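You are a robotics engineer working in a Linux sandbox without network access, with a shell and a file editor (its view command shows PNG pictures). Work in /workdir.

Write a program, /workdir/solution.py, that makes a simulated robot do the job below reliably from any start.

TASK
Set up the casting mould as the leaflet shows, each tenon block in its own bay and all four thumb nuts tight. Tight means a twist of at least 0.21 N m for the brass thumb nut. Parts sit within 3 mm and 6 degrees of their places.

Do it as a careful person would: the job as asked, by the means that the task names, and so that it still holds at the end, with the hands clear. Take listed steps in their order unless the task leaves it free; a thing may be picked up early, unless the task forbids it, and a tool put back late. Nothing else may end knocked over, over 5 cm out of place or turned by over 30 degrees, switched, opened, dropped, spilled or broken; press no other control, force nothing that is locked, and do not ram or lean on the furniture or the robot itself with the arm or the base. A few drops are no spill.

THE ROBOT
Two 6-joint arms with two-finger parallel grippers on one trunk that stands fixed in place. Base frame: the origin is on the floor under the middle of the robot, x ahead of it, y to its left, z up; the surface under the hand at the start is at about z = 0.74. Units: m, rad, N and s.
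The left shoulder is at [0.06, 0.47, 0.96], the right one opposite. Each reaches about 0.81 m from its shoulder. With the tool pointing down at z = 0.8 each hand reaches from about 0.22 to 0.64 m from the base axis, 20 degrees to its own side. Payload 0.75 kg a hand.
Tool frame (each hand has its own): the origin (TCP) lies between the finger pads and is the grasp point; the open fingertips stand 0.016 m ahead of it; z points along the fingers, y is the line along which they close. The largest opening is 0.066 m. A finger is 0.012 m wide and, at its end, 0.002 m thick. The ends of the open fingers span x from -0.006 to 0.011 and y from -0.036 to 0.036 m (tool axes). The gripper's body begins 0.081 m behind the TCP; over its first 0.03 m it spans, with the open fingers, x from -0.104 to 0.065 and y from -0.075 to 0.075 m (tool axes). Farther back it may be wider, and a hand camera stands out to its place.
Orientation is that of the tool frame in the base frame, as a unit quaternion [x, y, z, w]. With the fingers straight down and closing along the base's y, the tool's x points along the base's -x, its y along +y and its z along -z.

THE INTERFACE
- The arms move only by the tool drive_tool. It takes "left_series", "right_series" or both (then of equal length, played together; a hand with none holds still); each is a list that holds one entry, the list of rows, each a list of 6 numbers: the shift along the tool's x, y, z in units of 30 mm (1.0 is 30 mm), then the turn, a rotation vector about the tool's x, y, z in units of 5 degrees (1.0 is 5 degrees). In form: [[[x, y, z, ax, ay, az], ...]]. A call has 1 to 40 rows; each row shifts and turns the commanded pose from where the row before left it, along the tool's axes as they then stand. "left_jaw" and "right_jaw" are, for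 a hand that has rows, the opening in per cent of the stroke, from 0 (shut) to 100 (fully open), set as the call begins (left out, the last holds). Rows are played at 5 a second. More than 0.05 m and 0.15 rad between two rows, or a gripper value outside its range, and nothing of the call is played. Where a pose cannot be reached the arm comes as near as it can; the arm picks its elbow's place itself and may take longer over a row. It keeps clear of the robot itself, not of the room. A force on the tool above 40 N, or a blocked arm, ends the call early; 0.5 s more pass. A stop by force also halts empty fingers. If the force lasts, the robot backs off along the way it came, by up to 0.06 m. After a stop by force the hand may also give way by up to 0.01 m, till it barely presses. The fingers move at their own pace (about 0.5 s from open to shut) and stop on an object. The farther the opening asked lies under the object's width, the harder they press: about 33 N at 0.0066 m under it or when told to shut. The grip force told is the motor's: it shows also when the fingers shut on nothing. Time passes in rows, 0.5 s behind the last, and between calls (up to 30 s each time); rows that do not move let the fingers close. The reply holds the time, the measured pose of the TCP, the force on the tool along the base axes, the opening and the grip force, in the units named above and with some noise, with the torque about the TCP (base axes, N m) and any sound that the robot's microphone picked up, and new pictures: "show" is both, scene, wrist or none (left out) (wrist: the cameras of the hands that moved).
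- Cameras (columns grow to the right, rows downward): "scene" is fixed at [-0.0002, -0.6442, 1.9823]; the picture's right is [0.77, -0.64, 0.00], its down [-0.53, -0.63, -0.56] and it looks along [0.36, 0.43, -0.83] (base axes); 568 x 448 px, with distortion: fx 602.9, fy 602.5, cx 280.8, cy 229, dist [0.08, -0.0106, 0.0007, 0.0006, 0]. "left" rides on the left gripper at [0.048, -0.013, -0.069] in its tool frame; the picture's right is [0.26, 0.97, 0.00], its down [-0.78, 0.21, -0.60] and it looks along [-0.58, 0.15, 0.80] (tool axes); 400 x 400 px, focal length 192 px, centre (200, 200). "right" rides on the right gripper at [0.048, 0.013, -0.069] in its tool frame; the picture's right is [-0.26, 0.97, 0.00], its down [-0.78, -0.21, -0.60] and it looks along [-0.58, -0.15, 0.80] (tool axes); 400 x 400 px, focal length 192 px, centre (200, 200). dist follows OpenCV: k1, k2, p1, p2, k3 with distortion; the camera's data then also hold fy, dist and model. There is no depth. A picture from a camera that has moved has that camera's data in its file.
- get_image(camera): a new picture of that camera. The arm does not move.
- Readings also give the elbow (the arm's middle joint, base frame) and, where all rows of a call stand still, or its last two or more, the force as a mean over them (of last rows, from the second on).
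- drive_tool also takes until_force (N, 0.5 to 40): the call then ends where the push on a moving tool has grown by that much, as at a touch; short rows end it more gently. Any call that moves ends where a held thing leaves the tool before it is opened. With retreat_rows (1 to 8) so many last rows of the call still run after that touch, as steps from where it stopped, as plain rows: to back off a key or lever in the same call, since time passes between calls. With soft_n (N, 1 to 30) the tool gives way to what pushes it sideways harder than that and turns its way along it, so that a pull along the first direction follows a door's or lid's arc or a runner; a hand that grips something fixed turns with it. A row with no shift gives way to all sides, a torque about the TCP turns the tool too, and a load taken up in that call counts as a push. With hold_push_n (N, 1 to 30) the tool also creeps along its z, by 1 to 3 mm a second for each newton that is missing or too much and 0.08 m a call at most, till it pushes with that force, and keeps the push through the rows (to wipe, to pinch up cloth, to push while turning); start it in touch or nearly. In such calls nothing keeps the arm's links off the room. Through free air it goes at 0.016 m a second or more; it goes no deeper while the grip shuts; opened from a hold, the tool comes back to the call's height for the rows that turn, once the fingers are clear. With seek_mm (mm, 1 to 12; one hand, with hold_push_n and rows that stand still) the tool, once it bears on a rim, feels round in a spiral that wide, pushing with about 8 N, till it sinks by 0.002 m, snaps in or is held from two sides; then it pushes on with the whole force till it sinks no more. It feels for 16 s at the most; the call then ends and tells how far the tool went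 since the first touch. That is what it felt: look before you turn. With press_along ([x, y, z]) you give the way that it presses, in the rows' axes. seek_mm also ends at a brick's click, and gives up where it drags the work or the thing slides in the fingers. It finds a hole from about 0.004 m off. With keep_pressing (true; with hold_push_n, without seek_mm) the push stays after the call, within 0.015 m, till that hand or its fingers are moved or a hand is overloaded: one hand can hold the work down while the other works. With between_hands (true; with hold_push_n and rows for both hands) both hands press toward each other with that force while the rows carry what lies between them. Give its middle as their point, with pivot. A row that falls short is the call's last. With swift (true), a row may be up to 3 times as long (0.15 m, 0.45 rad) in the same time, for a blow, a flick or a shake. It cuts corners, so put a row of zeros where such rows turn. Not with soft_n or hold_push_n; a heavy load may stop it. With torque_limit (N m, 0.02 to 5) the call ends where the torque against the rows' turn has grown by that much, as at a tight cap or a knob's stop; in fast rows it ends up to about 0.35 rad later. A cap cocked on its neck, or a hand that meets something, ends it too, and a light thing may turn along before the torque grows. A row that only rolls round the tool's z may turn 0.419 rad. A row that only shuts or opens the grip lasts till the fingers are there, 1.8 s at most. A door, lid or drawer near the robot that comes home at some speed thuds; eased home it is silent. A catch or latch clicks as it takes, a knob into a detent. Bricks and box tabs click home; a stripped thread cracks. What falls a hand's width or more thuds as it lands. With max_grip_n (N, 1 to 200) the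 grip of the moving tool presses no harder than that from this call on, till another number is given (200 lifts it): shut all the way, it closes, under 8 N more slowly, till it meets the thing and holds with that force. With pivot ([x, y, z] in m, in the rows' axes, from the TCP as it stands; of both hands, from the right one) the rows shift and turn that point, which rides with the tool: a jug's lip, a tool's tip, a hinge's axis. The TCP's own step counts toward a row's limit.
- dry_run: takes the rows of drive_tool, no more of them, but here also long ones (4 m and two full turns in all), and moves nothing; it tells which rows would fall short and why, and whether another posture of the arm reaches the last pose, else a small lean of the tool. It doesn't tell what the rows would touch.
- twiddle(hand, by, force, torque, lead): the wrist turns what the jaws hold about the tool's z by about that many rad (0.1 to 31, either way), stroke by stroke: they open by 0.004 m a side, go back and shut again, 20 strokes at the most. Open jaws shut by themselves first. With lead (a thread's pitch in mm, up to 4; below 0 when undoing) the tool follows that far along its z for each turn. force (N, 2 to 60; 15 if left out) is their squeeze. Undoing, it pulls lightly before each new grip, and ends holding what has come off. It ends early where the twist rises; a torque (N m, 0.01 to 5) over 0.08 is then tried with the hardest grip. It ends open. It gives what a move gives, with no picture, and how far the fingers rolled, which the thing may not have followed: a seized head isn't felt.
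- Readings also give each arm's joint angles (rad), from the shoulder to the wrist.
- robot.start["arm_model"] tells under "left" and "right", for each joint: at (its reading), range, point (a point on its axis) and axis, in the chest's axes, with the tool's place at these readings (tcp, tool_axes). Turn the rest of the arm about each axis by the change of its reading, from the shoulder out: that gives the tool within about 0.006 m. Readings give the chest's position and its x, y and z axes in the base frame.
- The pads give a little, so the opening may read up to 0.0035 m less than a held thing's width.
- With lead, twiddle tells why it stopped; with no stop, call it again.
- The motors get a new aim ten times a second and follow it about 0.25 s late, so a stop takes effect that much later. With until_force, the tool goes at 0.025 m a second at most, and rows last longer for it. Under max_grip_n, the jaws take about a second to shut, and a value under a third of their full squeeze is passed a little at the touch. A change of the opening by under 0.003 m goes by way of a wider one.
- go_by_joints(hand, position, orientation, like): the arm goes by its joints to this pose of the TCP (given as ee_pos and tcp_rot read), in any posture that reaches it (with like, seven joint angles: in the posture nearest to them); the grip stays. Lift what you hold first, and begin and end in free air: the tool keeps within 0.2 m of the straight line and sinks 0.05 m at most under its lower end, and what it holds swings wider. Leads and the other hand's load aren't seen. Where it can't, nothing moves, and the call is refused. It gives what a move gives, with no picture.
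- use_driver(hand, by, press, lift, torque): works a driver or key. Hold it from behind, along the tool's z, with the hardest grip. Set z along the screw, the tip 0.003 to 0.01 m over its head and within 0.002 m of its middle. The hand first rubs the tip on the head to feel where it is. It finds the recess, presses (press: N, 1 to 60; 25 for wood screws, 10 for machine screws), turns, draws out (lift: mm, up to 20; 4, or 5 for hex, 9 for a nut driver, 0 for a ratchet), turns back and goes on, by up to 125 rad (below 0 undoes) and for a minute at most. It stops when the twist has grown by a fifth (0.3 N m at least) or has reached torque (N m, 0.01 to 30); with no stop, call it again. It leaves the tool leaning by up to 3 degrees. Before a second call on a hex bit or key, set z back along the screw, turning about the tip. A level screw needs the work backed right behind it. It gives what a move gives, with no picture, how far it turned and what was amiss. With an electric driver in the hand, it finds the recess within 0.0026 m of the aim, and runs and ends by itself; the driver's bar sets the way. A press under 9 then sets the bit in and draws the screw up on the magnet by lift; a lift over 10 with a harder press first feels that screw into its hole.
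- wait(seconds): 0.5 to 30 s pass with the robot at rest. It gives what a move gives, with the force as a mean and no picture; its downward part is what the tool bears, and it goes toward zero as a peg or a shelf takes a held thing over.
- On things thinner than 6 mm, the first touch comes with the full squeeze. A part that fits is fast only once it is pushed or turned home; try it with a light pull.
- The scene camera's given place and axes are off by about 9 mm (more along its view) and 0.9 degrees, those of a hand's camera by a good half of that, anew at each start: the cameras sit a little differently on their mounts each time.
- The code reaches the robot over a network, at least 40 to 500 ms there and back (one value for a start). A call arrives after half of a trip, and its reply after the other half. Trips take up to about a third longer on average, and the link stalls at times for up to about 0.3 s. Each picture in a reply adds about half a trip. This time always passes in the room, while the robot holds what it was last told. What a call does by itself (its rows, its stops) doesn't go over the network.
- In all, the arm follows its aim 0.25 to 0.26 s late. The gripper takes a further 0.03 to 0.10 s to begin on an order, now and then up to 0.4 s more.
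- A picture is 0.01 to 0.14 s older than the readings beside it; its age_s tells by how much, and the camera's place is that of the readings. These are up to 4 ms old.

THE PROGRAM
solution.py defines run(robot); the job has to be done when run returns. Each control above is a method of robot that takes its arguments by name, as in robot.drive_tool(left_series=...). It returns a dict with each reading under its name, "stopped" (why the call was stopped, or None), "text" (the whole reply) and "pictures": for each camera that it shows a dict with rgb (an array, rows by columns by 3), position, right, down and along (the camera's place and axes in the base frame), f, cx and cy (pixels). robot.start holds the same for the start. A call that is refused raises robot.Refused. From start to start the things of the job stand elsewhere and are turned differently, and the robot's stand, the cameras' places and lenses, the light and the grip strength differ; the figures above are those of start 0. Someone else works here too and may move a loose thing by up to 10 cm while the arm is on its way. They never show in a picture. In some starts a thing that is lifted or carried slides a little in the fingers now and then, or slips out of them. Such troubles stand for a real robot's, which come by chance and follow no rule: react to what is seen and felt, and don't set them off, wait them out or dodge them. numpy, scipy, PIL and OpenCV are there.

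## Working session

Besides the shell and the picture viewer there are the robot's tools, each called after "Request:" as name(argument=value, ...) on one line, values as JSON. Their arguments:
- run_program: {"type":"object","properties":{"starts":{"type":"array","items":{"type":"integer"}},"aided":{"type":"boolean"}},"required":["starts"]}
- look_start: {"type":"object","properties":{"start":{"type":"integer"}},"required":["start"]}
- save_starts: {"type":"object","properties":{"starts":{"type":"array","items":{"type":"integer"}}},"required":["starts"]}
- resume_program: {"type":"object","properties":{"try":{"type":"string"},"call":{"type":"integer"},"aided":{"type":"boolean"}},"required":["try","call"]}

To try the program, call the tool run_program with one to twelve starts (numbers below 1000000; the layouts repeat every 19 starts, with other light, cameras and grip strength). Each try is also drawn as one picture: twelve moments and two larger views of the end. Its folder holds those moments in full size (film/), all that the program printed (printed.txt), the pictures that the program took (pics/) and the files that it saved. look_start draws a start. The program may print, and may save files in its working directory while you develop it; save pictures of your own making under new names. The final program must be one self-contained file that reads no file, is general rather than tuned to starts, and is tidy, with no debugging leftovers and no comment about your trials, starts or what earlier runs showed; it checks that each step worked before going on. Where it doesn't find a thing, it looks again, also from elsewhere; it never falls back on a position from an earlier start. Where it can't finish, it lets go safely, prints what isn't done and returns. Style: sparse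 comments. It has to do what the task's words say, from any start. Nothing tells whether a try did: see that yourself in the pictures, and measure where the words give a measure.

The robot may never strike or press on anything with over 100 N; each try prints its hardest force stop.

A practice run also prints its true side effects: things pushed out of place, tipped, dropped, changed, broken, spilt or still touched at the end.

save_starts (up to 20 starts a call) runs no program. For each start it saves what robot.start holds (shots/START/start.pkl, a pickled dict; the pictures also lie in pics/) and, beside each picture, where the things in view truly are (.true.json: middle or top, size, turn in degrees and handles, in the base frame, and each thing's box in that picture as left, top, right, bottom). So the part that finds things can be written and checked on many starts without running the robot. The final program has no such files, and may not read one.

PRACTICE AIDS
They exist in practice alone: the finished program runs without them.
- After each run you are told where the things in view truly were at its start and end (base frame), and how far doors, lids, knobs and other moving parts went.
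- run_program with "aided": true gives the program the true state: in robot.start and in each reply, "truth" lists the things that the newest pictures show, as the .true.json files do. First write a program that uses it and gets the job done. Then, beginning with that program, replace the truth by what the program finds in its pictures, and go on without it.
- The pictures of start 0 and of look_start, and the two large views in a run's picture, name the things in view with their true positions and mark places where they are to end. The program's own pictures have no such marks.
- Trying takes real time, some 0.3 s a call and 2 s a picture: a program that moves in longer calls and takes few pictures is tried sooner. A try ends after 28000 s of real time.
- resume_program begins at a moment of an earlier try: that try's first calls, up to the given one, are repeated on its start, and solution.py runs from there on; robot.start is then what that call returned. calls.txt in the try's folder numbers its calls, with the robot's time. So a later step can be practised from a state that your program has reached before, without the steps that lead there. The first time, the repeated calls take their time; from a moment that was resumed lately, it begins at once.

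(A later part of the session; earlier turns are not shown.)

```bash
cd /workdir && cat src/f_arm.py
```

```text
# ---------------------------------------------------------------- the arms

UPPER_ARM, FOREARM, TOOL_LENGTH = np.array([0.06, 0, 0.3]), 0.3, 0.1997
FLANGE = np.array([[0, 0, 1.0], [0, 1, 0], [-1, 0, 0]])
LOWER = np.array([-2.0, -1.6, 0.4, -2.9, 0.22, -2.9])
UPPER = np.array([2.0, 1.21, 2.73, 2.9, 2.1, 2.9])
DOWN = np.diag([-1.0, 1, -1])
PARKED = np.array([0, -0.5, 2.0, 0, 1.55, 0])
PINCH = np.array([2.5, 0, 12]) * MM
TIPS = np.array([(x, 0, 16) for x in (-2.3, 7.3)]) * MM
SOFTNESS = np.array([0, 1.0, 1.1, 0, 6.0, 0])


class Trouble(Exception):
    """A step went wrong in a way that another attempt may put right."""


class Halted(Trouble):
    """The arm stopped on force."""


def chain(q):
    """Points on the joint axes, the axes and the tool's pose, all in the shoulder's frame."""
    waist = rot_z(q[0])
    elbow = waist @ rot_y(q[1]) @ UPPER_ARM
    forearm = waist @ rot_y(q[1] + q[2] - np.pi / 2)
    wrist = elbow + FOREARM * forearm[:, 0]
    hand = forearm @ rot_x(q[3]) @ rot_y(q[4])
    R = hand @ rot_x(q[5]) @ FLANGE
    points = np.array([0 * elbow, 0 * elbow, elbow, wrist, wrist, wrist])
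    axes = np.array([UP, waist[:, 1], waist[:, 1], forearm[:, 0], hand[:, 1], hand[:, 0]])
    return points, axes, pose(wrist + TOOL_LENGTH * R[:, 2], R)


def forward(q):
    return chain(q)[2]


def joints_for(T):
    """Joint angles for tool poses in the shoulder's frame. Beyond reach the elbow is straight."""
    wrist = T[..., :3, 3] - TOOL_LENGTH * T[..., :3, 2]
    x, y, z = np.moveaxis(wrist, -1, 0)
    a, b, d, bend = norm(UPPER_ARM), FOREARM, norm(wrist, axis=-1), np.arctan2(UPPER_ARM[0], UPPER_ARM[2])
    waist = np.arctan2(y, x)
    shoulder = np.arctan2(np.hypot(x, y), z) - np.arccos(np.clip((a * a + d * d - b * b) / (2 * a * d), -1, 1)) - bend
    elbow = np.pi - np.arccos(np.clip((a * a + b * b - d * d) / (2 * a * b), -1, 1)) + bend
    c, s, cp, sp = np.cos(waist), np.sin(waist), np.sin(shoulder + elbow), -np.cos(shoulder + elbow)
    forearm = np.stack([np.stack(row, -1) for row in ((c * cp, s * cp, -sp), (-s, c, 0 * c), (c * sp, s * sp, cp))], -2)
    W = forearm @ T[..., :3, :3] @ FLANGE.T
    return np.stack([waist, shoulder, elbow, np.arctan2(W[..., 1, 0], -W[..., 2, 0]), np.arccos(W[..., 0, 0].clip(-1, 1)),
                     np.arctan2(W[..., 0, 1], W[..., 0, 2])], -1)


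def strain(q):
    """A cost that grows as joints near their limits, and is infinite beyond them."""
    room = np.minimum(q - LOWER, UPPER - q)
    cost = ((1 - room / [0.3, 0.12, 0.6, 0.8, 0.5, 0.8]).clip(0) ** 2 * [1, 1, 2.4, 1, 1, 1]).sum(-1)
    return np.where(room.min(-1) > 0, cost + 0.03 * (q[..., 3] ** 2 + q[..., 5] ** 2), np.inf)


def lag(q, way):
    """How far the soft joints come to rest from their aim, given the way each last moved."""
    reach = np.hypot(*chain(q)[0][3, :2])
    return np.array([0, 0.036 * reach, 0.009, 0, 0, 0]) - way * np.array([0.004, 0.027 * reach, 0.008, 0.004, 0.004, 0.004])


def ramp(start, end, step=0.045):
    """Joint angles, row by row, that ease from one posture to another."""
    samples = [forward(start + share * (end - start)) for share in np.linspace(0, 1, 7)]
    steps = np.array([gap(a, b) for a, b in zip(samples, samples[1:])])
    count = 6 * max(norm(steps[:, :3], axis=1).max() / step, norm(steps[:, 3:], axis=1).max() / (3 * step))
    count = int(np.ceil(count))
    shares = np.cumsum(np.r_[0.5, np.ones(count - 1), 0.5]) / count if count > 1 else [1.0]
    return [start + share * (end - start) for share in shares]


class Arm:
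    """One arm. It learns from its camera how far its true pose lies from its readings."""

    PRIOR = np.r_[[1.7 * DEG] * 6, 20 * MM, 20 * MM, 5 * MM, [0.7 * DEG] * 3, [4 * MM] * 3, [0.4 * DEG] * 3]

    def __init__(self, robot, name):
        self.robot, self.name = robot, name
        self.signs = np.array([-1, 1, 1, -1, 1, -1]) if name == 'left' else np.ones(6)
        start = robot.start
        self.shoulder = pose(self.told(start)[:3, 3] - forward(self.angles(start))[:3, 3])
        self.mount = inv(self.told(start)) @ View(start['pictures'][name]).T
        self.origin, self.drift = self.shoulder, np.eye(4)
        self.errors, self.cov, self.fixes = np.zeros(18), np.diag(self.PRIOR ** 2), []
        self.held = self.hold = self.grip = self.width = None
        self.read(start)
        self.lose_aim()

    def lose_aim(self):
        self.aim, self.wanted, self.way, self.adrift = self.q, self.q, np.zeros(6), True
        self.trim, self.landings = np.zeros(6), 0

    def told(self, reply):
        return pose(reply[f'{self.name}_ee_pos'], Rotation.from_quat(reply[f'{self.name}_tcp_rot']).as_matrix())

    def angles(self, reply):
        return np.array(reply[f'{self.name}_joint angles'])[[0, 1, 3, 4, 5, 6]] * self.signs

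    def read(self, reply):
        self.q = self.refined(self.angles(reply), self.told(reply), 8e-4)
        self.opening = reply[f'{self.name}_grip_width'] / MM
        self.reply = reply

    def refined(self, q, told, doubt):
        """Joint angles that agree better with the told pose of the tool, which is read more finely."""
        points, axes, T = chain(q)
        weight = 1 / np.repeat([1e-4, 7e-4], 3)
        J = np.hstack([np.cross(axes, T[:3, 3] - points), axes]).T * weight[:, None]
        return q + np.linalg.solve(J.T @ J + np.eye(6) / doubt ** 2, J.T @ (gap(self.shoulder @ T, told) * weight))

    @property
    def base(self):
        return nudged(self.origin, self.errors[6:12])

    def tool(self, q=None):
        return self.drift @ self.base @ forward((self.q if q is None else q) + self.errors[:6])

    def solve(self, T):
        return joints_for(inv(self.drift @ self.base) @ T) - self.errors[:6]

    def links(self, q):
        """Poses of the upper arm and the forearm, each with its z along it."""
        points, axes, _ = chain(q + self.errors[:6])
        ways = unit(points[2:4] - points[1:3])
        return [self.base @ pose(start, np.column_stack([np.cross(axes[1], way), axes[1], way]))
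                for start, way in zip(points[1:3], ways)]

    def bodies(self, q=None):
        """The arm as it stands in the other arm's way and sight."""
        q = self.q if q is None else q
        return [Body(hand_shape(self.opening), self.tool(q))] + [Body(LINK, T) for T in self.links(q)]

    def camera(self, q):
        """The camera's expected pose and how it depends on the errors."""
        base = self.base
        points, axes, T = chain(q + self.errors[:6])
        tool = base @ T
        camera = tool @ nudged(self.mount, self.errors[12:])
        axes, eye = axes @ base[:3, :3].T, camera[:3, 3]
        J = np.zeros((6, 18))
        J[:, :6] = np.hstack([np.cross(axes, eye - apply(base, points)), axes]).T
        J[:, 6:12] = np.eye(6)
        J[:3, 9:12] = np.cross(np.eye(3), eye - base[:3, 3]).T
        J[:3, 12:15] = J[3:, 15:] = tool[:3, :3]
        return camera, J

    def learn(self):
        for _ in range(3):
            info, pull = np.diag(self.PRIOR ** -2), -self.errors / self.PRIOR ** 2
            for q, seen, weight in self.fixes:
                camera, J = self.camera(q)
                miss = gap(camera, seen)
                doubt = np.linalg.inv(np.eye(6) + weight @ J @ self.cov @ J.T) @ weight
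                weight = weight / (1 + (miss @ doubt @ miss / 25) ** 2)
                info, pull = info + J.T @ weight @ J, pull + J.T @ weight @ miss
            self.errors = self.errors + np.linalg.solve(info, pull)
            self.cov = np.linalg.inv(info)

    def place_view(self, view, scene, play=1e-3):
        """Put a view of this hand where the readings and the landmarks say. Gives information and support."""
        view.T, J = self.camera(view.q)
        tool = self.base @ forward(view.q + self.errors[:6])
        view.hand = [Body(fingers(view.opening), tool)]
        if self.held:
            view.hand.append(Body(self.held.shape, tool @ self.grip))
        expected, plate = view.T, PLATE.T.copy()
        info, fit = locate_camera(view, scene, 2 * J @ self.cov @ J.T + spread(0.5, 0.1), play)
        if fit < 0.3:
            for body in view.hand:
                body.T = expected @ inv(view.T) @ body.T
            view.T, PLATE.T[:], info = expected, plate, 0 * info
        return info, fit

    def add_fix(self, view, info):
        if info.any():
            weight = np.linalg.inv(np.eye(6) + info @ spread(0.3, 0.05)) @ info
            others = [fix for fix in self.fixes[10:] if norm(fix[0] - view.q) > 0.1]
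            self.fixes = self.fixes[:10] + others[-40:] + [(view.q, view.T.copy(), weight)]
            self.learn()

    def calibrate(self, views):
        """Find the errors from scratch, beginning with the view that fits best. Gives how many views agree."""
        ranked = sorted(views, key=lambda view: -self.place_view(view, FURNITURE)[1])
        for first in range(3):
            self.errors, self.cov, self.fixes = np.zeros(18), np.diag(self.PRIOR ** 2), []
            for view in ranked[first:] + ranked[:first]:
                self.add_fix(view, self.place_view(view, FURNITURE)[0])
            if len(self.fixes) > 0.7 * len(views):
                break
        self.fixes = []
        found = [(view, self.place_view(view, FURNITURE)[0]) for view in views]
        self.cov = np.diag(self.PRIOR ** 2)
        for view, info in found:
            self.add_fix(view, info)
        return len(self.fixes)

    def rows(self, path):
        """Rows for drive_tool, each with the posture that it aims at."""
        rows, last = [], self.aim
        for q in path:
            step = gap(forward(last), forward(q))
            parts = int(max(norm(step[:3]) / 0.047, norm(step[3:]) / 0.14)) + 1
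            for aim in np.linspace(last, q, parts + 1)[1:]:
                T, last = inv(forward(last)) @ forward(aim), aim
                rows.append((np.r_[T[:3, 3] / 0.03, rotvec(T[:3, :3]) / (5 * DEG)].tolist(), aim))
        return rows

    def drive(self, path, jaw=None, **options):
        """Aim at the postures of a path one after another. `jaw` is the opening in mm."""
        rows = self.rows(path)
        if jaw is not None:
            options[f'{self.name}_jaw'] = float(np.clip(jaw / 0.66, 0, 100))
        for begin in range(0, len(rows), 40):
            series, aims = zip(*rows[begin:begin + 40])
            self.read(self.robot.drive_tool(**{f'{self.name}_series': [list(series)]}, **options))
            self.aim = aims[-1]
            if self.reply['stopped']:
                self.lose_aim()
                why = self.reply['stopped']
                raise (Halted if 'force' in why else Trouble)(f'the {self.name} arm stopped: {why}')

    def follow(self, path, jaw=None, **options):
        """Pass through postures, aiming beyond them by the joints' lag."""
        aims = []
        for q in path:
            self.way, self.wanted = (self.way + (q - self.wanted) / 0.002).clip(-1, 1), q
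            aims.append(q - lag(q, self.way) + self.trim)
        self.drive(aims, jaw, **options)

    def glide(self, T, step):
        """Go straight to a pose, in rows of `step` at the most."""
        start = self.tool(self.wanted)
        way = gap(start, T)
        count = int(max(norm(way[:3]), 0.1 * norm(way[3:])) / step) + 1
        self.follow([self.solve(nudged(start, way * (k + 1) / count)) for k in range(count)])

    def set_jaw(self, jaw, rows=2):
        self.drive([self.aim] * rows, jaw)

    def miss(self, T, points):
        """How far points of the tool frame lie from where a pose wants them; height counts for less."""
        return norm((apply(self.tool(), points) - apply(T, points)) * [1, 1, 0.4], axis=1).max()

    def give(self, T, point):
        """The way in which the aim must pass a blocked point for the soft arm to press it straight down."""
        points, axes, _ = chain(self.solve(T))
        levers = np.cross(axes, apply(inv(self.base), point) - points) @ self.base[:3, :3].T
        way = levers.T @ (SOFTNESS * levers[:, 2])
        return -way / way[2]

    def descend(self, T, way=-UP):
        """Come down to a pose from a little above it, every joint always from the same side."""
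        target = self.solve(T)
        lead = self.solve(shifted(T, -0.01 * way)) - target
        extra = np.where(np.abs(lead) < 0.007, np.where(lead < -0.002, -0.007, 0.007) - lead, 0)
        path = [target + share * lead + early * extra
                for share, early in ((1, 1), (1, 1), (0.7, 0.3), (0.4, 0), (0.17, 0), (0, 0))]
        self.follow(path)

    def correct(self, T):
        """Trim the aim toward a pose; the landings scatter, so each one counts for less than the last."""
        self.landings += 1
        self.trim = (self.trim + max(1 / self.landings, 0.35) * (self.solve(T) - self.q)).clip(-0.04, 0.04)

    def land(self, T, points, tolerance, tries=6, way=-UP):
        """Descend to a pose in free air again and again, until it is met."""
        for k in range(tries):
            self.descend(T, way)
            miss = self.miss(T, points)
            if miss < tolerance:
                return
            if miss > max(17 - 5 * k, 7) * MM:
                raise Trouble(f'something is in the way of the {self.name} hand')
            self.correct(T)

    def press(self, depth, step=2.5 * MM):
        """Aim lower by `depth`; where something is in the way, the soft arm bears on it lightly."""
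        self.glide(shifted(self.tool(self.wanted), -depth * UP), step)

    def relax(self):
        """Take the aim back to the height that the hand has, so that it stops bearing down."""
        T = self.tool(self.wanted)
        self.wanted = self.solve(shifted(T, max(self.tool()[2, 3] - T[2, 3], 0) * UP))
        self.follow([self.wanted])

    def twist(self):
        """The torque that is read about the vertical through the point between the fingertips."""
        lever = self.told(self.reply)[:3, :3] @ PINCH
        return self.reply[f'{self.name}_torque'][2] - np.cross(lever, self.reply[f'{self.name}_wrist_force'])[2]

    def anchor(self, q):
        """Go to a posture by an absolute order, so that the commanded pose is known again."""
        T, like = self.shoulder @ forward(q), np.insert(q * self.signs, 2, 0)
        self.read(self.robot.go_by_joints(hand=self.name, position=T[:3, 3].tolist(), like=like.tolist(),
                                          orientation=Rotation.from_matrix(T[:3, :3]).as_quat().tolist()))
        self.lose_aim()
        if not self.reply['stopped']:
            self.aim, self.adrift = q, False

    def picture(self):
        view = Sight(self.robot.get_image(camera=self.name)['pictures'][self.name])
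        view.q = self.q = self.refined(self.q, view.T @ inv(self.mount), 3e-3)
        view.opening = self.opening
        return view
```

```bash
cd /workdir && sed -n 1,420p src/h_job.py
```

```text
# ---------------------------------------------------------------- the job

# Targets of the first looks, for the left hand: x, y and distance in mm; swing, tilt and roll in degrees.
SURVEY = [(-180, 300, 300, 0, 0, 0), (0, 400, 300, 0, 10, -30), (200, 320, 300, 0, 20, 0), (20, 200, 270, -30, 10, 20),
          (40, 20, 270, 10, 35, 0), (0, 20, 300, -30, 20, -35), (-30, 30, 260, 30, 10, 40), (-170, 20, 300, 20, 0, 0),
          (-190, 170, 300, 0, 0, 0)]
PECK, PITCH, TIGHT = 7 * MM, 1.25 * MM, 0.21
# For entering corner first, along and across a part: how far it dips and how far short it lands (mm).
DIPS = {END_WALL: ((3, 1.7), (2, 1.8)), BAY_WALL: ((3, 1.2), (1.2, 1.8)), **dict.fromkeys(BLOCKS, ((2.5, 2.5), (2.5, 2.5)))}
# How far a round part is moved along the line of sight, on which it is seen worst, from one attempt to the next (mm).
GROPING = (0, 0, 0, 2.5, -2.5, 5, 1, -5, 3.5, -1, -3.5, 0, 2, -2)


def is_on_plate(part):
    return (np.abs(apply(inv(PLATE.T), part.T[:3, 3]))[:2] < PLATE.shape.high[:2]).all()


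def about_pinch(cov, grip):
    """Covariance of a held part's nudge, given that of one about the point where it is pinched."""
    J = np.eye(6)
    J[:3, 3:] = np.cross(np.eye(3), grip[:3, 3] - PINCH).T
    return J @ cov @ J.T


def squared_up(kind, grip):
    """Where a part lies in the hand once the closing fingers have centred and aligned it."""
    across = grip[1, :3]
    normal = unit(across * [1, 1, 0]) if kind.is_round else np.sign(across) * (np.abs(across) == np.abs(across).max())
    axis = np.cross(grip[:3, :3] @ normal, [0, 1, 0])
    grip = pose(PINCH, rot(unit(axis) * np.arcsin(min(norm(axis), 1)))) @ pose(-PINCH) @ grip
    grip[1, 3] = 0
    return grip


def corner_first(kind, mouth, way, turn):
    """Poses that dip a corner of a part into its seat, slide it against the seat's corner and set the part level."""
    signs = np.array([(1, 1), (-1, -1), (1, -1), (-1, 1)][turn % 4])
    (dip, short), axes = np.array(DIPS[kind]) * MM * signs, kind.upright(mouth)[:3, :2]
    pushes = (1.0 if kind is BAY_WALL else 2.2, 2.2)
    corner = mouth[:3, 3] + axes @ (signs * kind.half[:2]) - kind.half[2] * UP
    tilt, short, push = np.cross(UP, axes @ (dip / (2 * kind.half[:2]))), axes @ short, axes @ (signs * pushes) * MM
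    steps = [(-3, 0, 1), (-1, 0, 1), (1, 0, 1), (3, 0, 1), (4.5, 0.3, 1), (5.5, 0.65, 1), (6.5, 1, 1), (8, 1, 1), (9, 0.9, 0.7),
             (9, 0.7, 0.3), (9, 0.55, 0), (9, 0.5, 0)]
    return [pose(corner + share * (short + push) - short + min(depth, 1 + 3 * tilted) * MM * (way + UP) - depth * MM * UP,
                 rot(tilted * tilt)) @ pose(-corner) @ mouth for depth, share, tilted in steps]


def stirring(mouth, way, turn):
    """Poses that set a part on its studs and stir it about while bearing down."""
    angles = 2.4 * turn + np.arange(14) * 0.9
    radii = np.sin(np.linspace(0.5, np.pi, 14)) * min(1.2 + 0.3 * turn, 3) * MM
    steps = [depth * MM * way for depth in (-3, -1, 1, 3, 5)]
    steps += [PECK * way + radius * rot_z(angle)[0] for angle, radius in zip(angles, radii)]
    return [shifted(mouth, step) for step in steps + [PECK * way - depth * MM * UP for depth in (1.5, 3)]]


class Job:
    def __init__(self, robot):
        self.robot, self.world, self.steps = robot, World(), leaflet_steps()
        self.seats = [seat for step in self.steps for seat in step]
        self.arms, self.mishap = [Arm(robot, name) for name in ('left', 'right')], np.zeros(3)
        self.sway, self.searches = collections.defaultdict(float), collections.Counter()

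    # ------------------------------------------------ moving and looking

    def other(self, arm):
        return self.arms[arm is self.arms[0]]

    def loads(self, *arms):
        return [Body(arm.held.shape, arm.tool() @ arm.grip) for arm in arms if arm.held]

    def travel(self, arm, end, jaw=None):
        """Go to a posture. The other arm makes way if it is near the route, or near what lies below its end."""
        other, low = self.other(arm), arm.solve(shifted(arm.tool(end), -0.07 * UP))
        if min(room_at(arm, q, 66, other.bodies()) for q in (end, low)) > 0.025 and self.move(arm, end, jaw):
            return
        parked = self.move(other, PARKED) or self.move(arm, PARKED) and self.move(other, PARKED)
        if not (parked and (self.move(arm, end, jaw) or self.move(arm, PARKED) and self.move(arm, end, jaw))):
            raise Trouble(f'no clear way for the {arm.name} arm')

    def move(self, arm, end, jaw=None):
        """Go to a posture if there is a clear way. Gives whether there was."""
        if arm.adrift:
            arm.anchor(arm.q - lag(arm.q, -1))
        if np.allclose(arm.wanted, end):
            return True
        other = self.other(arm)
        stations = route(arm, arm.q, end, max(arm.opening, jaw or 0), self.world.scene() + other.bodies() + self.loads(other))
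        if stations is None:
            return False
        stations = [arm.wanted] + stations
        arm.drift, arm.trim, arm.landings = np.eye(4), np.zeros(6), 0
        arm.follow([q for a, b in zip(stations, stations[1:]) for q in ramp(a, b)] + [end], jaw)
        return True

    def look(self, *arms, play=2.5):
        """Take pictures with the hands' cameras, and learn from them where the hands and the first one's load are."""
        views, plates, scene = [], [], self.world.scene()
        for arm in arms:
            view, other = arm.picture(), self.other(arm)
            arm.add_fix(view, arm.place_view(view, scene + other.bodies() + self.loads(other), play)[0])
            views, plates = views + [view], plates + [PLATE.T.copy()]
        for arm, view, plate in zip(arms, views, plates):
            view.T = PLATE.T @ inv(plate) @ view.T
            arm.drift = view.T @ inv(arm.camera(view.q)[0])
        for seat in self.seats:
            if seat.part:
                seat.part.T = seat.T
        for arm, view in zip(arms, views):
            view.hand = [Body(view.hand[0].shape, arm.tool())] + self.other(arm).bodies()
            view.sort_colours(scene + self.loads(*self.arms))
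        if arms[0].held:
            self.check_hold(arms[0], views)
        for view in views:
            view.hand += self.loads(*self.arms)
        return views

    def check_hold(self, arm, views):
        """Find how the held part lies in the fingers: about as before, turned between the pads, or slid."""
        part, tool, found = arm.held, arm.tool(), []
        turn = np.kron(np.eye(2), tool[:3, :3])
        if arm.opening < arm.width - 5:
            raise Trouble(f'the {part.kind.name} has slipped out of the fingers')
        for shift, angle in ((0.9, 1.0), (1.0, 7), (4.5, 7)):
            part.T = tool @ arm.hold
            cov = about_pinch(spread((shift, 0.4, shift), (0.5, angle, 0.5)), arm.hold)
            fit = locate_body(part, views, self.world.scene() + [part], turn @ cov @ turn.T)[1]
            found.append((fit, part.kind.nearest(part.T, tool @ arm.hold)))
        best = np.argmax(self.world.judge(part, views, *zip(*found)) - np.array([0, 0.06, 0.09]) / len(views) ** 2)
        part.fit, part.T = found[best]
        arm.grip = inv(tool) @ part.T
        if best:
            arm.hold = arm.grip

    def watch(self, arm, sights, postures, across):
        """Post the other arm where it sees some points while this one works in some postures. Gives who can look."""
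        other = self.other(arm)
        scene = self.world.scene() + [body for q in postures for body in arm.bodies(q)]
        line = other.camera(other.q)[0][:3, 3] - np.mean(sights, 0)
        near = norm(line) < 0.33 and abs(unit(line) @ across) < 0.45
        if near and room_at(other, other.q, 66, scene) > 0.02 and in_sight(other, other.q, sights, scene) == 1:
            return arm, other
        swing = (12 if other.name == 'left' else -12) * DEG
        q = viewpoint(other, sights, (0.24, 0.28, 0.33, 0.39), scene, swing, 10 * DEG, np.array([0, -50, 50]) * DEG, across)
        if q is not None and (self.move(other, q, 66) or self.move(other, PARKED) and self.move(other, q, 66)):
            return arm, other
        self.move(other, PARKED)
        return (arm,)

    def overview(self):
        """The scene camera's picture, with what the dark arms hide now filled in from the first one."""
        first, picture = self.robot.start['pictures']['scene']['rgb'], self.robot.get_image(camera='scene')['pictures']['scene']
        lighter = cv2.blur(first.sum(2) / (picture['rgb'].sum(2) + 1.0), (3, 3)) > 1.1
        return {**picture, 'rgb': np.where(lighter[..., None], first, picture['rgb'])}

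    def survey(self):
        for arm in self.arms:
            arm.anchor(PARKED)
            arm.wanted = PARKED
        tries = [(*find_tray(picture), picture) for picture in (self.overview(), self.robot.start['pictures']['scene'])]
        frame, _, picture = tries[0] if tries[0][1] > 0.8 * tries[1][1] else tries[1]
        above, ROOM.T = Sight(picture), inv(frame)
        above.T = inv(frame) @ above.T
        locate_camera(above, FURNITURE, spread(10, 0.9))
        above.sort_colours(FURNITURE)
        self.world.find_leaflet([above])
        views = []
        for arm in self.arms:
            arm.origin = inv(frame) @ arm.shoulder
        for arm, side in zip(self.arms, (1, -1)):
            taken = []
            for x, y, distance, swing, tilt, roll in SURVEY:
                q = viewpoint(arm, np.array([(x, side * y, 0)]) * MM, [distance * MM], FURNITURE,
                              side * swing * DEG, tilt * DEG, [side * roll * DEG])
                if q is not None:
                    self.travel(arm, q, 66)
                    taken.append(arm.picture())
            if arm.calibrate(taken) < 4:
                raise Trouble(f'the {arm.name} camera does not find the tray')
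            self.move(arm, PARKED)
            views += taken
        ROOM.T = shifted(ROOM.T, np.mean([arm.errors[6:9] for arm in self.arms], 0))
        for view in views:
            view.sort_colours(FURNITURE)
        self.world.find_leaflet(views + [above])
        self.world.check_racks(views + [above])
        for view in views:
            self.world.absorb(view)
        self.world.review(views)
        return views

    # ------------------------------------------------ taking and putting down

    def vacancy(self, part, *first):
        return next(seat for seat in [*first, *self.seats] if seat.kind is part.kind and not seat.part)

    def choose(self, seat):
        """The loose part that is easiest to bring to a seat, and the plan for it. Strays on the plate come first."""
        strays = [part for part in self.world.parts if part.seat is None and is_on_plate(part)]
        for part in sorted(strays, key=lambda part: part.kind is seat.kind):
            plan = plan_for(self.arms, part, self.vacancy(part, seat), self.world.scene(part))
            if plan:
                return plan, part
        if not self.world.loose(seat.kind) and self.searches[seat.kind] < 2:
            self.search(seat.kind)
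            self.searches[seat.kind] += not self.world.loose(seat.kind)
        parts = sorted(self.world.loose(seat.kind), key=lambda part: norm(part.T[:3, 3] - seat.T[:3, 3]))
        for quick in (True, False):
            plans = [(plan_for(self.arms, part, seat, self.world.scene(part), quick), part) for part in parts]
            plans = [(plan, part) for plan, part in plans if plan and (plan.cost < 4 or not quick)]
            if plans:
                return min(plans, key=lambda entry: entry[0].cost)
        raise Trouble(f'no {seat.kind.name} is found within reach')

    def approach(self, seat):
        """Hover over a part for a seat, once a close look agrees with the plan. Gives both."""
        for _ in range(5):
            plan, part = self.choose(seat)
            expected = part.T
            self.travel(plan.arm, plan.arm.solve(shifted(plan.tool, HOVER * UP)), 66)
            view, = self.look(plan.arm)
            there = self.world.confirm(part, view)
            self.world.absorb(view, part)
            self.world.prune()
            if there and part in self.world.parts:
                part.T = part.kind.nearest(part.T, expected)
                plan.tool, change = part.T @ inv(expected) @ plan.tool, gap(expected, part.T)
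                fits = hand_room(plan.tool, plan.opening, self.world.scene(), MM) > (-2 * MM if plan.cost > 10 else 0.2 * MM)
                if fits and norm(change[:3]) < 0.015 and norm(change[3:]) < 0.2 and np.isfinite(strain(plan.arm.solve(plan.tool))):
                    return plan, part
                part.T = part.kind.upright(part.T)
        raise Trouble(f'the {seat.kind.name} is not where it seemed to be')

    def take(self, plan, part):
        arm, kind = plan.arm, part.kind
        top = part.T[2, 3] + kind.depth(-part.T[:3, :3])
        over = shifted(plan.tool, (top + 5 * MM - apply(plan.tool, TIPS)[:, 2].min()) * UP)

        def height():
            return apply(arm.tool(), PINCH)[2] - apply(plan.tool, PINCH)[2]

        arm.set_jaw(plan.opening, 1)
        arm.land(over, TIPS, 1.2 * MM, 4)
        for tries in range(3):
            arm.glide(plan.tool, 4 * MM)
            if height() > 0.7 * MM:
                arm.press(min(height(), 4 * MM))
            if arm.miss(plan.tool, TIPS) < (2.2 + 0.5 * tries) * MM and -2.5 * MM < height() < 2.5 * MM:
                break
            if height() > 5 * MM or tries == 2:
                raise Trouble(f'the fingers did not get down round the {kind.name}')
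            arm.landings = 1
            arm.correct(plan.tool)
            arm.glide(over, 6 * MM)
            arm.descend(over)
        tool = arm.tool()
        arm.set_jaw(0, 3)
        if not plan.width - 4.5 < arm.opening < plan.opening - 4:
            arm.set_jaw(plan.opening)
            raise Trouble(f'the fingers did not close on the {kind.name}')
        self.world.parts.remove(part)
        arm.held, arm.width = part, plan.width
        arm.hold = arm.grip = squared_up(kind, inv(tool) @ part.T)
        arm.glide(shifted(arm.tool(arm.wanted), (HOVER + 0.015 * is_on_plate(part)) * UP), 9 * MM)
        self.look(arm)

    def hand_over(self, giver, seat):
        """Pass a part that lay flat to the other hand, which takes it by its faces. Gives whether that can fit it."""
        taker, part, width = self.other(giver), giver.held, 2 * seat.kind.half[1] / MM
        where, grasp, direct = meeting(giver, taker, seat, self.world.scene())
        self.travel(giver, giver.solve(where @ inv(giver.grip)))
        standoff = taker.solve(where @ grasp @ pose(-0.06 * UP))
        if not (self.move(taker, standoff, width + 22) or self.move(taker, PARKED) and self.move(taker, standoff, width + 22)):
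            raise Trouble(f'no clear way for the {taker.name} arm')
        self.look(giver, taker)
        tool = giver.tool() @ giver.grip @ grasp
        taker.land(tool @ pose(-0.025 * UP), TIPS, 2 * MM, 3, way=tool[:3, 2])
        taker.glide(tool, 5 * MM)
        grip = inv(taker.tool()) @ giver.tool() @ giver.grip
        taker.set_jaw(0, 3)
        if not width - 4.5 < taker.opening < width + 4:
            taker.set_jaw(width + 22)
            taker.glide(tool @ pose(-0.06 * UP), 8 * MM)
            raise Trouble(f'the other hand did not close on the {part.kind.name}')
        giver.held, taker.held, taker.width = None, part, width
        taker.hold = taker.grip = squared_up(part.kind, grip)
        giver.set_jaw(66, 3)
        giver.glide(giver.tool(giver.wanted) @ pose(-0.07 * UP), 8 * MM)
        self.look(taker, giver)
        return direct

    def let_go(self, arm, opening, rise=HOVER):
        """Open the fingers and lift them clear. Gives the part, which is in the world again."""
        part = arm.held
        part.T, part.views, part.racked = arm.tool() @ arm.grip, [], False
        arm.relax()
        arm.set_jaw(opening)
        arm.held = None
        self.world.parts.append(part)
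        arm.glide(shifted(arm.tool(arm.wanted), rise * UP), 7 * MM)
        return part

    def put_down(self, arm, stop):
        """Set the held part on a free spot, as near as may be to the pose `stop`."""
        kind = arm.held.kind
        site = staging_site([arm], kind, self.world.scene(), 0.6 * MM, inv(arm.grip)[None])
        if stop is not None:
            site.cost[0, :, 0] += [norm(gap(stop, T) * np.repeat([60, 8], 3)) for T in site.poses]
        k = site.best(0, 0, arm.width) if len(site.poses) else None
        if k is None:
            raise Trouble(f'no place to put the {kind.name} down')
        self.travel(arm, arm.solve(shifted(site.tool(k, 0), 0.025 * UP)))
        self.look(arm)
        tool = site.poses[k] @ inv(arm.grip)
        arm.land(shifted(tool, 6 * MM * UP), TIPS, 2 * MM, 2)
        arm.press(0.009)
        part = self.let_go(arm, site.allows(k, 0))
        part.T = kind.upright(lying_flat(kind, part.T, Ground(self.world.scene(part), part.T[:3, 3])))

    # ------------------------------------------------ fitting

    def sunk(self, arm, seat):
        """How far the corners of the held part's underside are past the mouth of its seat."""
        kind = seat.kind
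        corners = apply(kind.upright(arm.tool() @ arm.grip), kind.half * CORNERS[::2] * [*[0.4 if kind.is_round else 1] * 2, 1])
        return seat.T[2, 3] - kind.half[2] + seat.entry - corners[:, 2]

    def follow_slots(self, seat, views):
        """The end walls have play in their grooves: aim a bay wall at its slots as they stand."""
        ends = []
        for end in self.steps[1]:
            end.part.T = end.T.copy()
            locate_body(end.part, views, self.world.scene(), spread((0.5, 0.6, 0.1), (1.0, 0.1, 0.3)))
            slot = min(SLOTS, key=lambda x: abs(apply(end.T, [x * MM, 0, 0])[0] - seat.T[0, 3]))
            ends.append(apply(end.part.T, np.array([slot, 1.6, 23]) * MM))
        along = ends[1] - ends[0]
        seat.place = inv(PLATE.T) @ pose((*np.mean(ends, 0)[:2], seat.T[2, 3]), rot_z(np.arctan2(along[1], along[0])))

    def release_pose(self, arm, seat):
        """Where the held part is to be let go, the pose in which it meets its seat's mouth, and the jaw's opening."""
        now = arm.tool() @ arm.grip
        for margin in (0.4 * MM, -1.2 * MM):
            site = seat_site([arm], seat, self.world.scene(), margin, inv(arm.grip)[None])
            if norm(now[:2, 3] - seat.T[:2, 3]) < 0.02:
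                site.cost[0, :, 0] += [3 * norm(gap(now, T)[3:]) for T in site.poses]
            k = site.best(0, 0, arm.width)
            if k is not None:
                goal = site.poses[k]
                rise = seat.T[2, 3] + seat.entry - goal[2, 3]
                return goal, shifted(goal, rise * seat.kind.upright(goal)[:3, 2]), site.allows(k, 0)
        raise Trouble(f'the {seat.kind.name} cannot be put in as it is held')

    def peck(self, arm, seat, mouth, attempt):
        """Bring the held part to its seat's mouth and work it in under a light push."""
        kind, to_tool = seat.kind, inv(arm.grip)
        way = arm.give(mouth @ to_tool, mouth[:3, 3] - kind.half[2] * UP)
        for turn in range(attempt, attempt + 4):
            moves = corner_first(kind, mouth, way, turn) if kind in DIPS else stirring(mouth, way, turn)
            q = arm.solve(moves[0] @ to_tool)
            easy = strain(q) < strain(arm.solve(mouth @ to_tool)) + 0.5
            if easy and clearance(hand_at(moves[0] @ to_tool, arm.width), self.world.scene(), MM) > 0:
                break
        else:
            moves = stirring(mouth, way, attempt)
        arm.land(moves[0] @ to_tool, apply(arm.grip, kind.half * [(-1, 0, -1), (1, 0, -1)]), 1.3 * MM, 3, way=way)
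        sway = self.sway[arm] * PLATE.T[:3, 1] * (kind is BAY_WALL)
        with contextlib.suppress(Halted):
            arm.follow([arm.solve(shifted(T, -min(k / 6, 1) * sway) @ to_tool) for k, T in enumerate(moves)][1:])

    def hang_in(self, arm, seat, goal, mouth, eyes):
        """Whether a bay wall hangs in both its slots. Shoved along them, it leans on one and may have left the other."""
        for push in (5 * MM, 0):
            sunk, astray = self.sunk(arm, seat), gap(mouth, arm.tool() @ arm.grip)[:3] @ PLATE.T[:3, 1]
            if push and sunk.max() > 3 * MM:
                self.sway[arm] = np.clip(self.sway[arm] + 0.5 * np.clip(astray, -4 * MM, 4 * MM), -4 * MM, 4 * MM)
            if sunk.min() < 3 * MM or max(abs(astray), np.ptp(sunk)) > 3.5 * MM:
                break
            if sunk.min() > min(6.5 * MM, mouth[2, 3] - goal[2, 3] - 1.5 * MM):
                return True
            if push:
                arm.press(push)
                self.look(*eyes)
        return False

    def slide_in(self, arm, seat, goal, mouth, eyes):
        """Take a part that has entered on down in steps, while all of it follows. Gives whether it did."""
        kind, way, depth = seat.kind, unit(gap(mouth, goal)[:3]), norm(gap(mouth, goal)[:3])
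        least = 1.5 * MM if kind.is_round else 0.52 * min(PECK, depth)
        for sent in {BAR: [0.021, depth], WASHER: [0.014, depth], NUT: [depth + 4 * MM]}.get(kind, []) + [None]:
            sunk, astray = self.sunk(arm, seat), gap(mouth, arm.tool() @ arm.grip)[:3] * [1, 1, 0]
            if (sunk.min() + sunk.mean()) / 2 < least or norm(astray) > 8 * MM:
                return False
            if sent is None or sunk.min() > depth - 1.5 * MM:
                return True
            arm.trim = arm.trim + 0.5 * (arm.solve(shifted(arm.tool(), -astray.clip(-5 * MM, 5 * MM))) - arm.q)
            arm.glide(shifted(mouth, sent * way) @ inv(arm.grip), 4 * MM)
            self.look(*eyes)
            least = 0.52 * min(sent, depth)

    def hover(self, arm, seat):
        """Hold a part over its seat, with the other arm watching if that helps. Gives who can look."""
        goal, mouth, _ = self.release_pose(arm, seat)
        kind, tools = seat.kind, np.array([shifted(mouth, 0.022 * UP), shifted(mouth, 0.05 * UP), goal]) @ inv(arm.grip)
        self.travel(arm, arm.solve(tools[0]))
        sights = apply(kind.upright(mouth), kind.half * [(-0.9, 0, 0.3), (0.9, 0, 0.3), (0, 0, -1)])
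        across = unit(arm.camera(arm.q)[0][:3, 3] - mouth[:3, 3]) if kind.is_round else mouth[:3, 0]
        return (arm,) if kind in BLOCKS else self.watch(arm, sights, arm.solve(tools), across)

    def insert(self, arm, seat):
        eyes = None
        for attempt in range(len(GROPING)):
            goal, mouth, opening = self.release_pose(arm, seat)
            if seat.kind.is_round:
                outward = unit((mouth[:3, 3] - arm.camera(arm.q)[0][:3, 3]) * [1, 1, 0])
                goal, mouth = (shifted(T, GROPING[attempt] * MM * outward) for T in (goal, mouth))
            off = gap(arm.tool() @ arm.grip, mouth)
            if eyes is None or norm(off[:2]) > 0.012 or norm(off[3:]) > 0.3:
                eyes = self.hover(arm, seat)
            else:
```

```bash
cd /workdir && sed -n 420,640p src/h_job.py; cat src/i_run.py
```

```text
            else:
                self.peck(arm, seat, mouth, attempt)
            before, views = inv(PLATE.T), self.look(*eyes)
            goal, mouth = PLATE.T @ before @ np.array([goal, mouth])
            if (self.hang_in if seat.kind is BAY_WALL else self.slide_in)(arm, seat, goal, mouth, eyes):
                part = self.let_go(arm, opening, HOVER + (mouth[2, 3] - goal[2, 3]) / 2)
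                views = self.look(*eyes)
                self.check_seat(seat, part, views)
                for end in self.steps[1] * (seat.kind is BAY_WALL):
                    self.check_seat(end, end.part, views)
                return
            if self.sunk(arm, seat).max() > -5 * MM:
                arm.glide(shifted(arm.tool(), (self.sunk(arm, seat).max() + 9 * MM) * UP), 4 * MM)
                views = self.look(*eyes)
            if seat.kind is BAY_WALL:
                self.follow_slots(seat, views)
        raise Trouble(f'the {seat.kind.name} does not go in')

    def check_seat(self, seat, part, views):
        if self.world.is_seated(part, seat, views):
            part.T, part.seat, seat.part = seat.T.copy(), seat, part
        else:
            part.views, self.mishap = views, seat.T[:3, 3]
            seat.clear()
            if self.world.coverage_in(part, views) < 0.45:
                self.world.parts.remove(part)

    def fill(self, seat):
        """Bring a part nearer to a seat, or into it. An end wall can only go in once the bay walls are out."""
        for bay in self.steps[2] * (seat.kind is END_WALL):
            bay.clear()
        plan, part = self.approach(seat)
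        self.take(plan, part)
        arm, direct = plan.arm, plan.direct
        if part.kind in (END_WALL, BAY_WALL, BAR) and abs(arm.grip[1, 2]) > 0.7:
            arm, direct = self.other(arm), self.hand_over(arm, self.vacancy(part, seat))
        if direct and part.kind is seat.kind:
            self.insert(arm, seat)
        else:
            self.put_down(arm, plan.stop)

    # ------------------------------------------------ turning the nuts

    def gauge(self, arm, seat):
        """Look how far a nut has come down its stud. Gives the gap that is left above its washer."""
        part, views, found = seat.part, self.look(arm), []
        for lower in (0, 1.5 * MM):
            part.T = shifted(seat.T, -lower * UP)
            found.append((locate_body(part, views, self.world.scene(), spread((0.3, 0.3, 1.5), 0.2))[1], part.T))
        fit, part.T = max(found, key=lambda entry: entry[0])
        if fit < 0.25 and self.world.coverage_in(part, views) < 0.5:
            raise Trouble('the nut does not show on its stud')
        if fit > 0.2:
            seat.place[2, 3] = part.T[2, 3]
        return seat.place[2, 3] - NUT_DOWN * MM

    def straddle(self, stroke, attitudes):
        """Bring the open fingers down on both sides of a nut."""
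        arm = stroke.arm
        self.travel(arm, arm.solve(shifted(stroke.tools(attitudes)[0], 0.035 * UP)), 42)
        other = self.other(arm)
        if min(room_at(arm, q, 42, other.bodies()) for q in arm.solve(stroke.tools(attitudes))) < 0.025:
            self.travel(other, PARKED)
        self.gauge(arm, stroke.seat)
        arm.land(stroke.tools(attitudes)[0], TIPS, 1.2 * MM, 4)

    def turn(self, stroke, attitudes, jaw):
        """Shut the fingers to `jaw` mm, sweep, open them and swing back. Gives the twist at the end of the sweep."""
        arm, tools = stroke.arm, stroke.tools(attitudes)
        bearing = [shifted(T, -min(0.5 * k, 2) * MM * UP) for k, T in enumerate(tools)]
        arm.follow([arm.wanted] * 2 + list(arm.solve(np.array(bearing))), jaw)
        twist = arm.twist()
        arm.follow([arm.wanted] + list(arm.solve(tools[::-1])), 42)
        arm.landings = 2
        arm.correct(tools[0])
        return twist

    def run_down(self, seat):
        """Spin a nut down till it nearly bears; any farther would lever up the other end of its bar."""
        stroke = Stroke(self.arms, seat, self.world.scene(seat.part))
        arm, stalls = stroke.arm, 0
        self.straddle(stroke, stroke.long)
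        left = self.gauge(arm, seat) - 0.8 * MM
        while left > 0.2 * MM:
            steps = int(np.ceil(min(left, PITCH) / PITCH * 2 * np.pi / stroke.STEP))
            for done in range(0, steps, len(stroke.long) - 1):
                self.turn(stroke, stroke.long[:steps - done + 1], 26)
            before, left = left, self.gauge(arm, seat) - 0.8 * MM
            stalls = stalls + 1 if before - left < 0.3 * min(before, PITCH) else 0
            if stalls > 1 and left < 2.5 * MM:
                break
            if stalls > 2:
                raise Trouble('the nut does not run down its stud')
        seat.stage = 1
        arm.glide(shifted(arm.tool(arm.wanted), HOVER * UP), 7 * MM)

    def tighten(self, seat):
        """Turn a nut in short sweeps with the full grip, till the twist is ample or the nut goes no farther."""
        stroke = Stroke(self.arms, seat, self.world.scene(seat.part))
        arm, twists, gaps = stroke.arm, [], []
        self.straddle(stroke, stroke.short)
        idle = np.mean([self.turn(stroke, stroke.short, 42) for _ in range(2)])
        while len(twists) < 2 or min(twists[-2:]) < TIGHT + 0.08:
            gaps.append(self.gauge(arm, seat))
            if len(gaps) > (14 if seat.stage == 1 else 8) and np.mean(gaps[-9:-6]) - np.mean(gaps[-3:]) < 0.25 * MM:
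                break
            if len(gaps) > 30:
                raise Trouble('the nut does not get tight')
            twists.append(self.turn(stroke, stroke.short, 0) - idle)
        seat.stage, seat.twist = seat.stage + 1, np.mean(sorted(twists)[-2:])
        arm.glide(shifted(arm.tool(arm.wanted), HOVER * UP), 7 * MM)

    # ------------------------------------------------ putting things right

    def look_at(self, spot, swing=0.0, play=2.5):
        """Take in the things round a point with a hand that can see it. Gives the view, or None."""
        for arm in sorted(self.arms, key=lambda arm: norm(arm.base[:3, 3] - spot) + np.sign(arm.base[1, 3]) * swing / 4):
            q = viewpoint(arm, spot[None], (0.22, 0.27, 0.33), self.world.scene(), swing, 15 * DEG, np.array([0, -40, 40]) * DEG)
            if q is not None:
                self.travel(arm, q, 66)
                view, = self.look(arm, play=play)
                self.world.absorb(view)
                self.world.prune()
                return view
        return None

    def search(self, kind, reach=9.0):
        """Look about within `reach` of where something went amiss, until no part of a kind is missing."""
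        spots = [np.array([x, y, 0]) * MM for x in (-190, 0, 190) for y in (-480, -320, -160, 0, 160, 320)]
        spots = sorted([self.mishap] + spots, key=lambda spot: norm(spot - self.mishap))
        for swing, spot in itertools.product(np.array([0, 40, -40]) * DEG, spots):
            if kind not in self.world.missing():
                return
            if norm((spot - self.mishap)[:2]) > reach:
                continue
            known = list(self.world.parts)
            view = self.look_at(np.r_[spot[:2], level_under(np.r_[spot[:2], 0.2], self.world.scene(LEAFLET)).clip(0)], swing)
            for part in [part for part in self.world.parts if part not in known]:
                views = [view, self.look_at(part.T[:3, 3], swing - np.sign(swing + 0.1) * 45 * DEG) or view]
                if part in self.world.parts:
                    self.world.review(views, [part])

    def inspect(self):
        """Check, from two sides, where the plate lies and the parts on it that nothing holds in yet."""
        blocks, ends, bays, bars, _, nuts = self.steps
        seats = [seat for step, cover in ((blocks, bays), (ends + bays, bars)) if not any(seat.part for seat in cover) for seat in step]
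        seats = [seat for seat in seats + nuts if seat.part and not seat.stage]
        views = [self.look_at(0.05 * UP, swing * DEG, play) for swing, play in ((-25, 8), (25, 2.5))]
        for seat in seats * any(views):
            self.check_seat(seat, seat.part, list(filter(None, views)))

    def back_off(self, arm):
        """Lift a hand clear of what is near it. If its load holds it back, that is let go."""
        if arm.held and arm.opening < arm.width - 5:
            arm.held = None
        if not arm.held and (arm.opening < 5 or arm.reply[f'{arm.name}_grip_force'] > 5):
            arm.set_jaw(arm.opening + 12)
        for _ in range(4):
            if room_at(arm, arm.q, arm.opening, self.world.scene()) > 0.015:
                break
            try:
                arm.glide(shifted(arm.tool(), 0.022 * UP), 6 * MM)
            except Trouble:
                if arm.held and arm.opening > arm.width - 5:
                    self.let_go(arm, arm.width + 8)
                raise

    def recover(self):
        for arm in self.arms:
            self.back_off(arm)
        for arm in self.arms:
            if arm.held:
                self.look(arm)
                self.put_down(arm, None)
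        self.inspect()
        for kind in self.world.missing():
            self.search(kind, 0.15)

    def to_do(self):
        """What is left to do, in order, as pairs of an action and a seat. The nuts are tightened crosswise."""
        tasks, nuts = [], [self.steps[-1][k] for k in (0, 3, 1, 2)]
        for seat in self.seats:
            tasks += [(self.fill, seat)] * (not seat.part) + [(self.run_down, seat)] * (seat in nuts and not seat.stage)
        return tasks + [(self.tighten, seat) for stage in (2, 3) for seat in nuts if seat.stage < stage]

    def assemble(self, patience=16):
        """Do the steps in their order, taking stock after each mishap, till one has been tried too often."""
        troubled, tries = False, collections.Counter()
        while self.to_do():
            action, seat = task = self.to_do()[0]
            tries[task] += 1
            if tries[task] > patience:
                return
            try:
                if troubled:
                    self.recover()
                else:
                    action(seat)
                troubled = False
            except (Trouble, self.robot.Refused) as trouble:
                print(f'{seat}: {trouble}')
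                if not troubled:
                    self.mishap = min((arm.tool()[:3, 3] for arm in self.arms), key=lambda place: place[2])
                troubled = True

    def withdraw(self):
        """Leave both hands empty and clear of the work."""
        for arm in self.arms * 2:
            with contextlib.suppress(Trouble, self.robot.Refused):
                self.back_off(arm)
                if arm.held:
                    self.put_down(arm, None)
                self.move(arm, PARKED)

    def report(self):
        for seat in self.seats:
            if not seat.part:
                print(f'Not done: the {seat} is not in place.')
            elif seat.kind is NUT:
                print(f'The {seat} is tight at {seat.twist:.2f} N m.' if seat.stage > 1 else f'Not done: the {seat} is loose.')


def run(robot):
    job = Job(robot)
    try:
        job.survey()
        job.assemble()
    except (Trouble, robot.Refused) as trouble:
        print(f'Stopped: {trouble}')
    job.withdraw()
    job.report()
```

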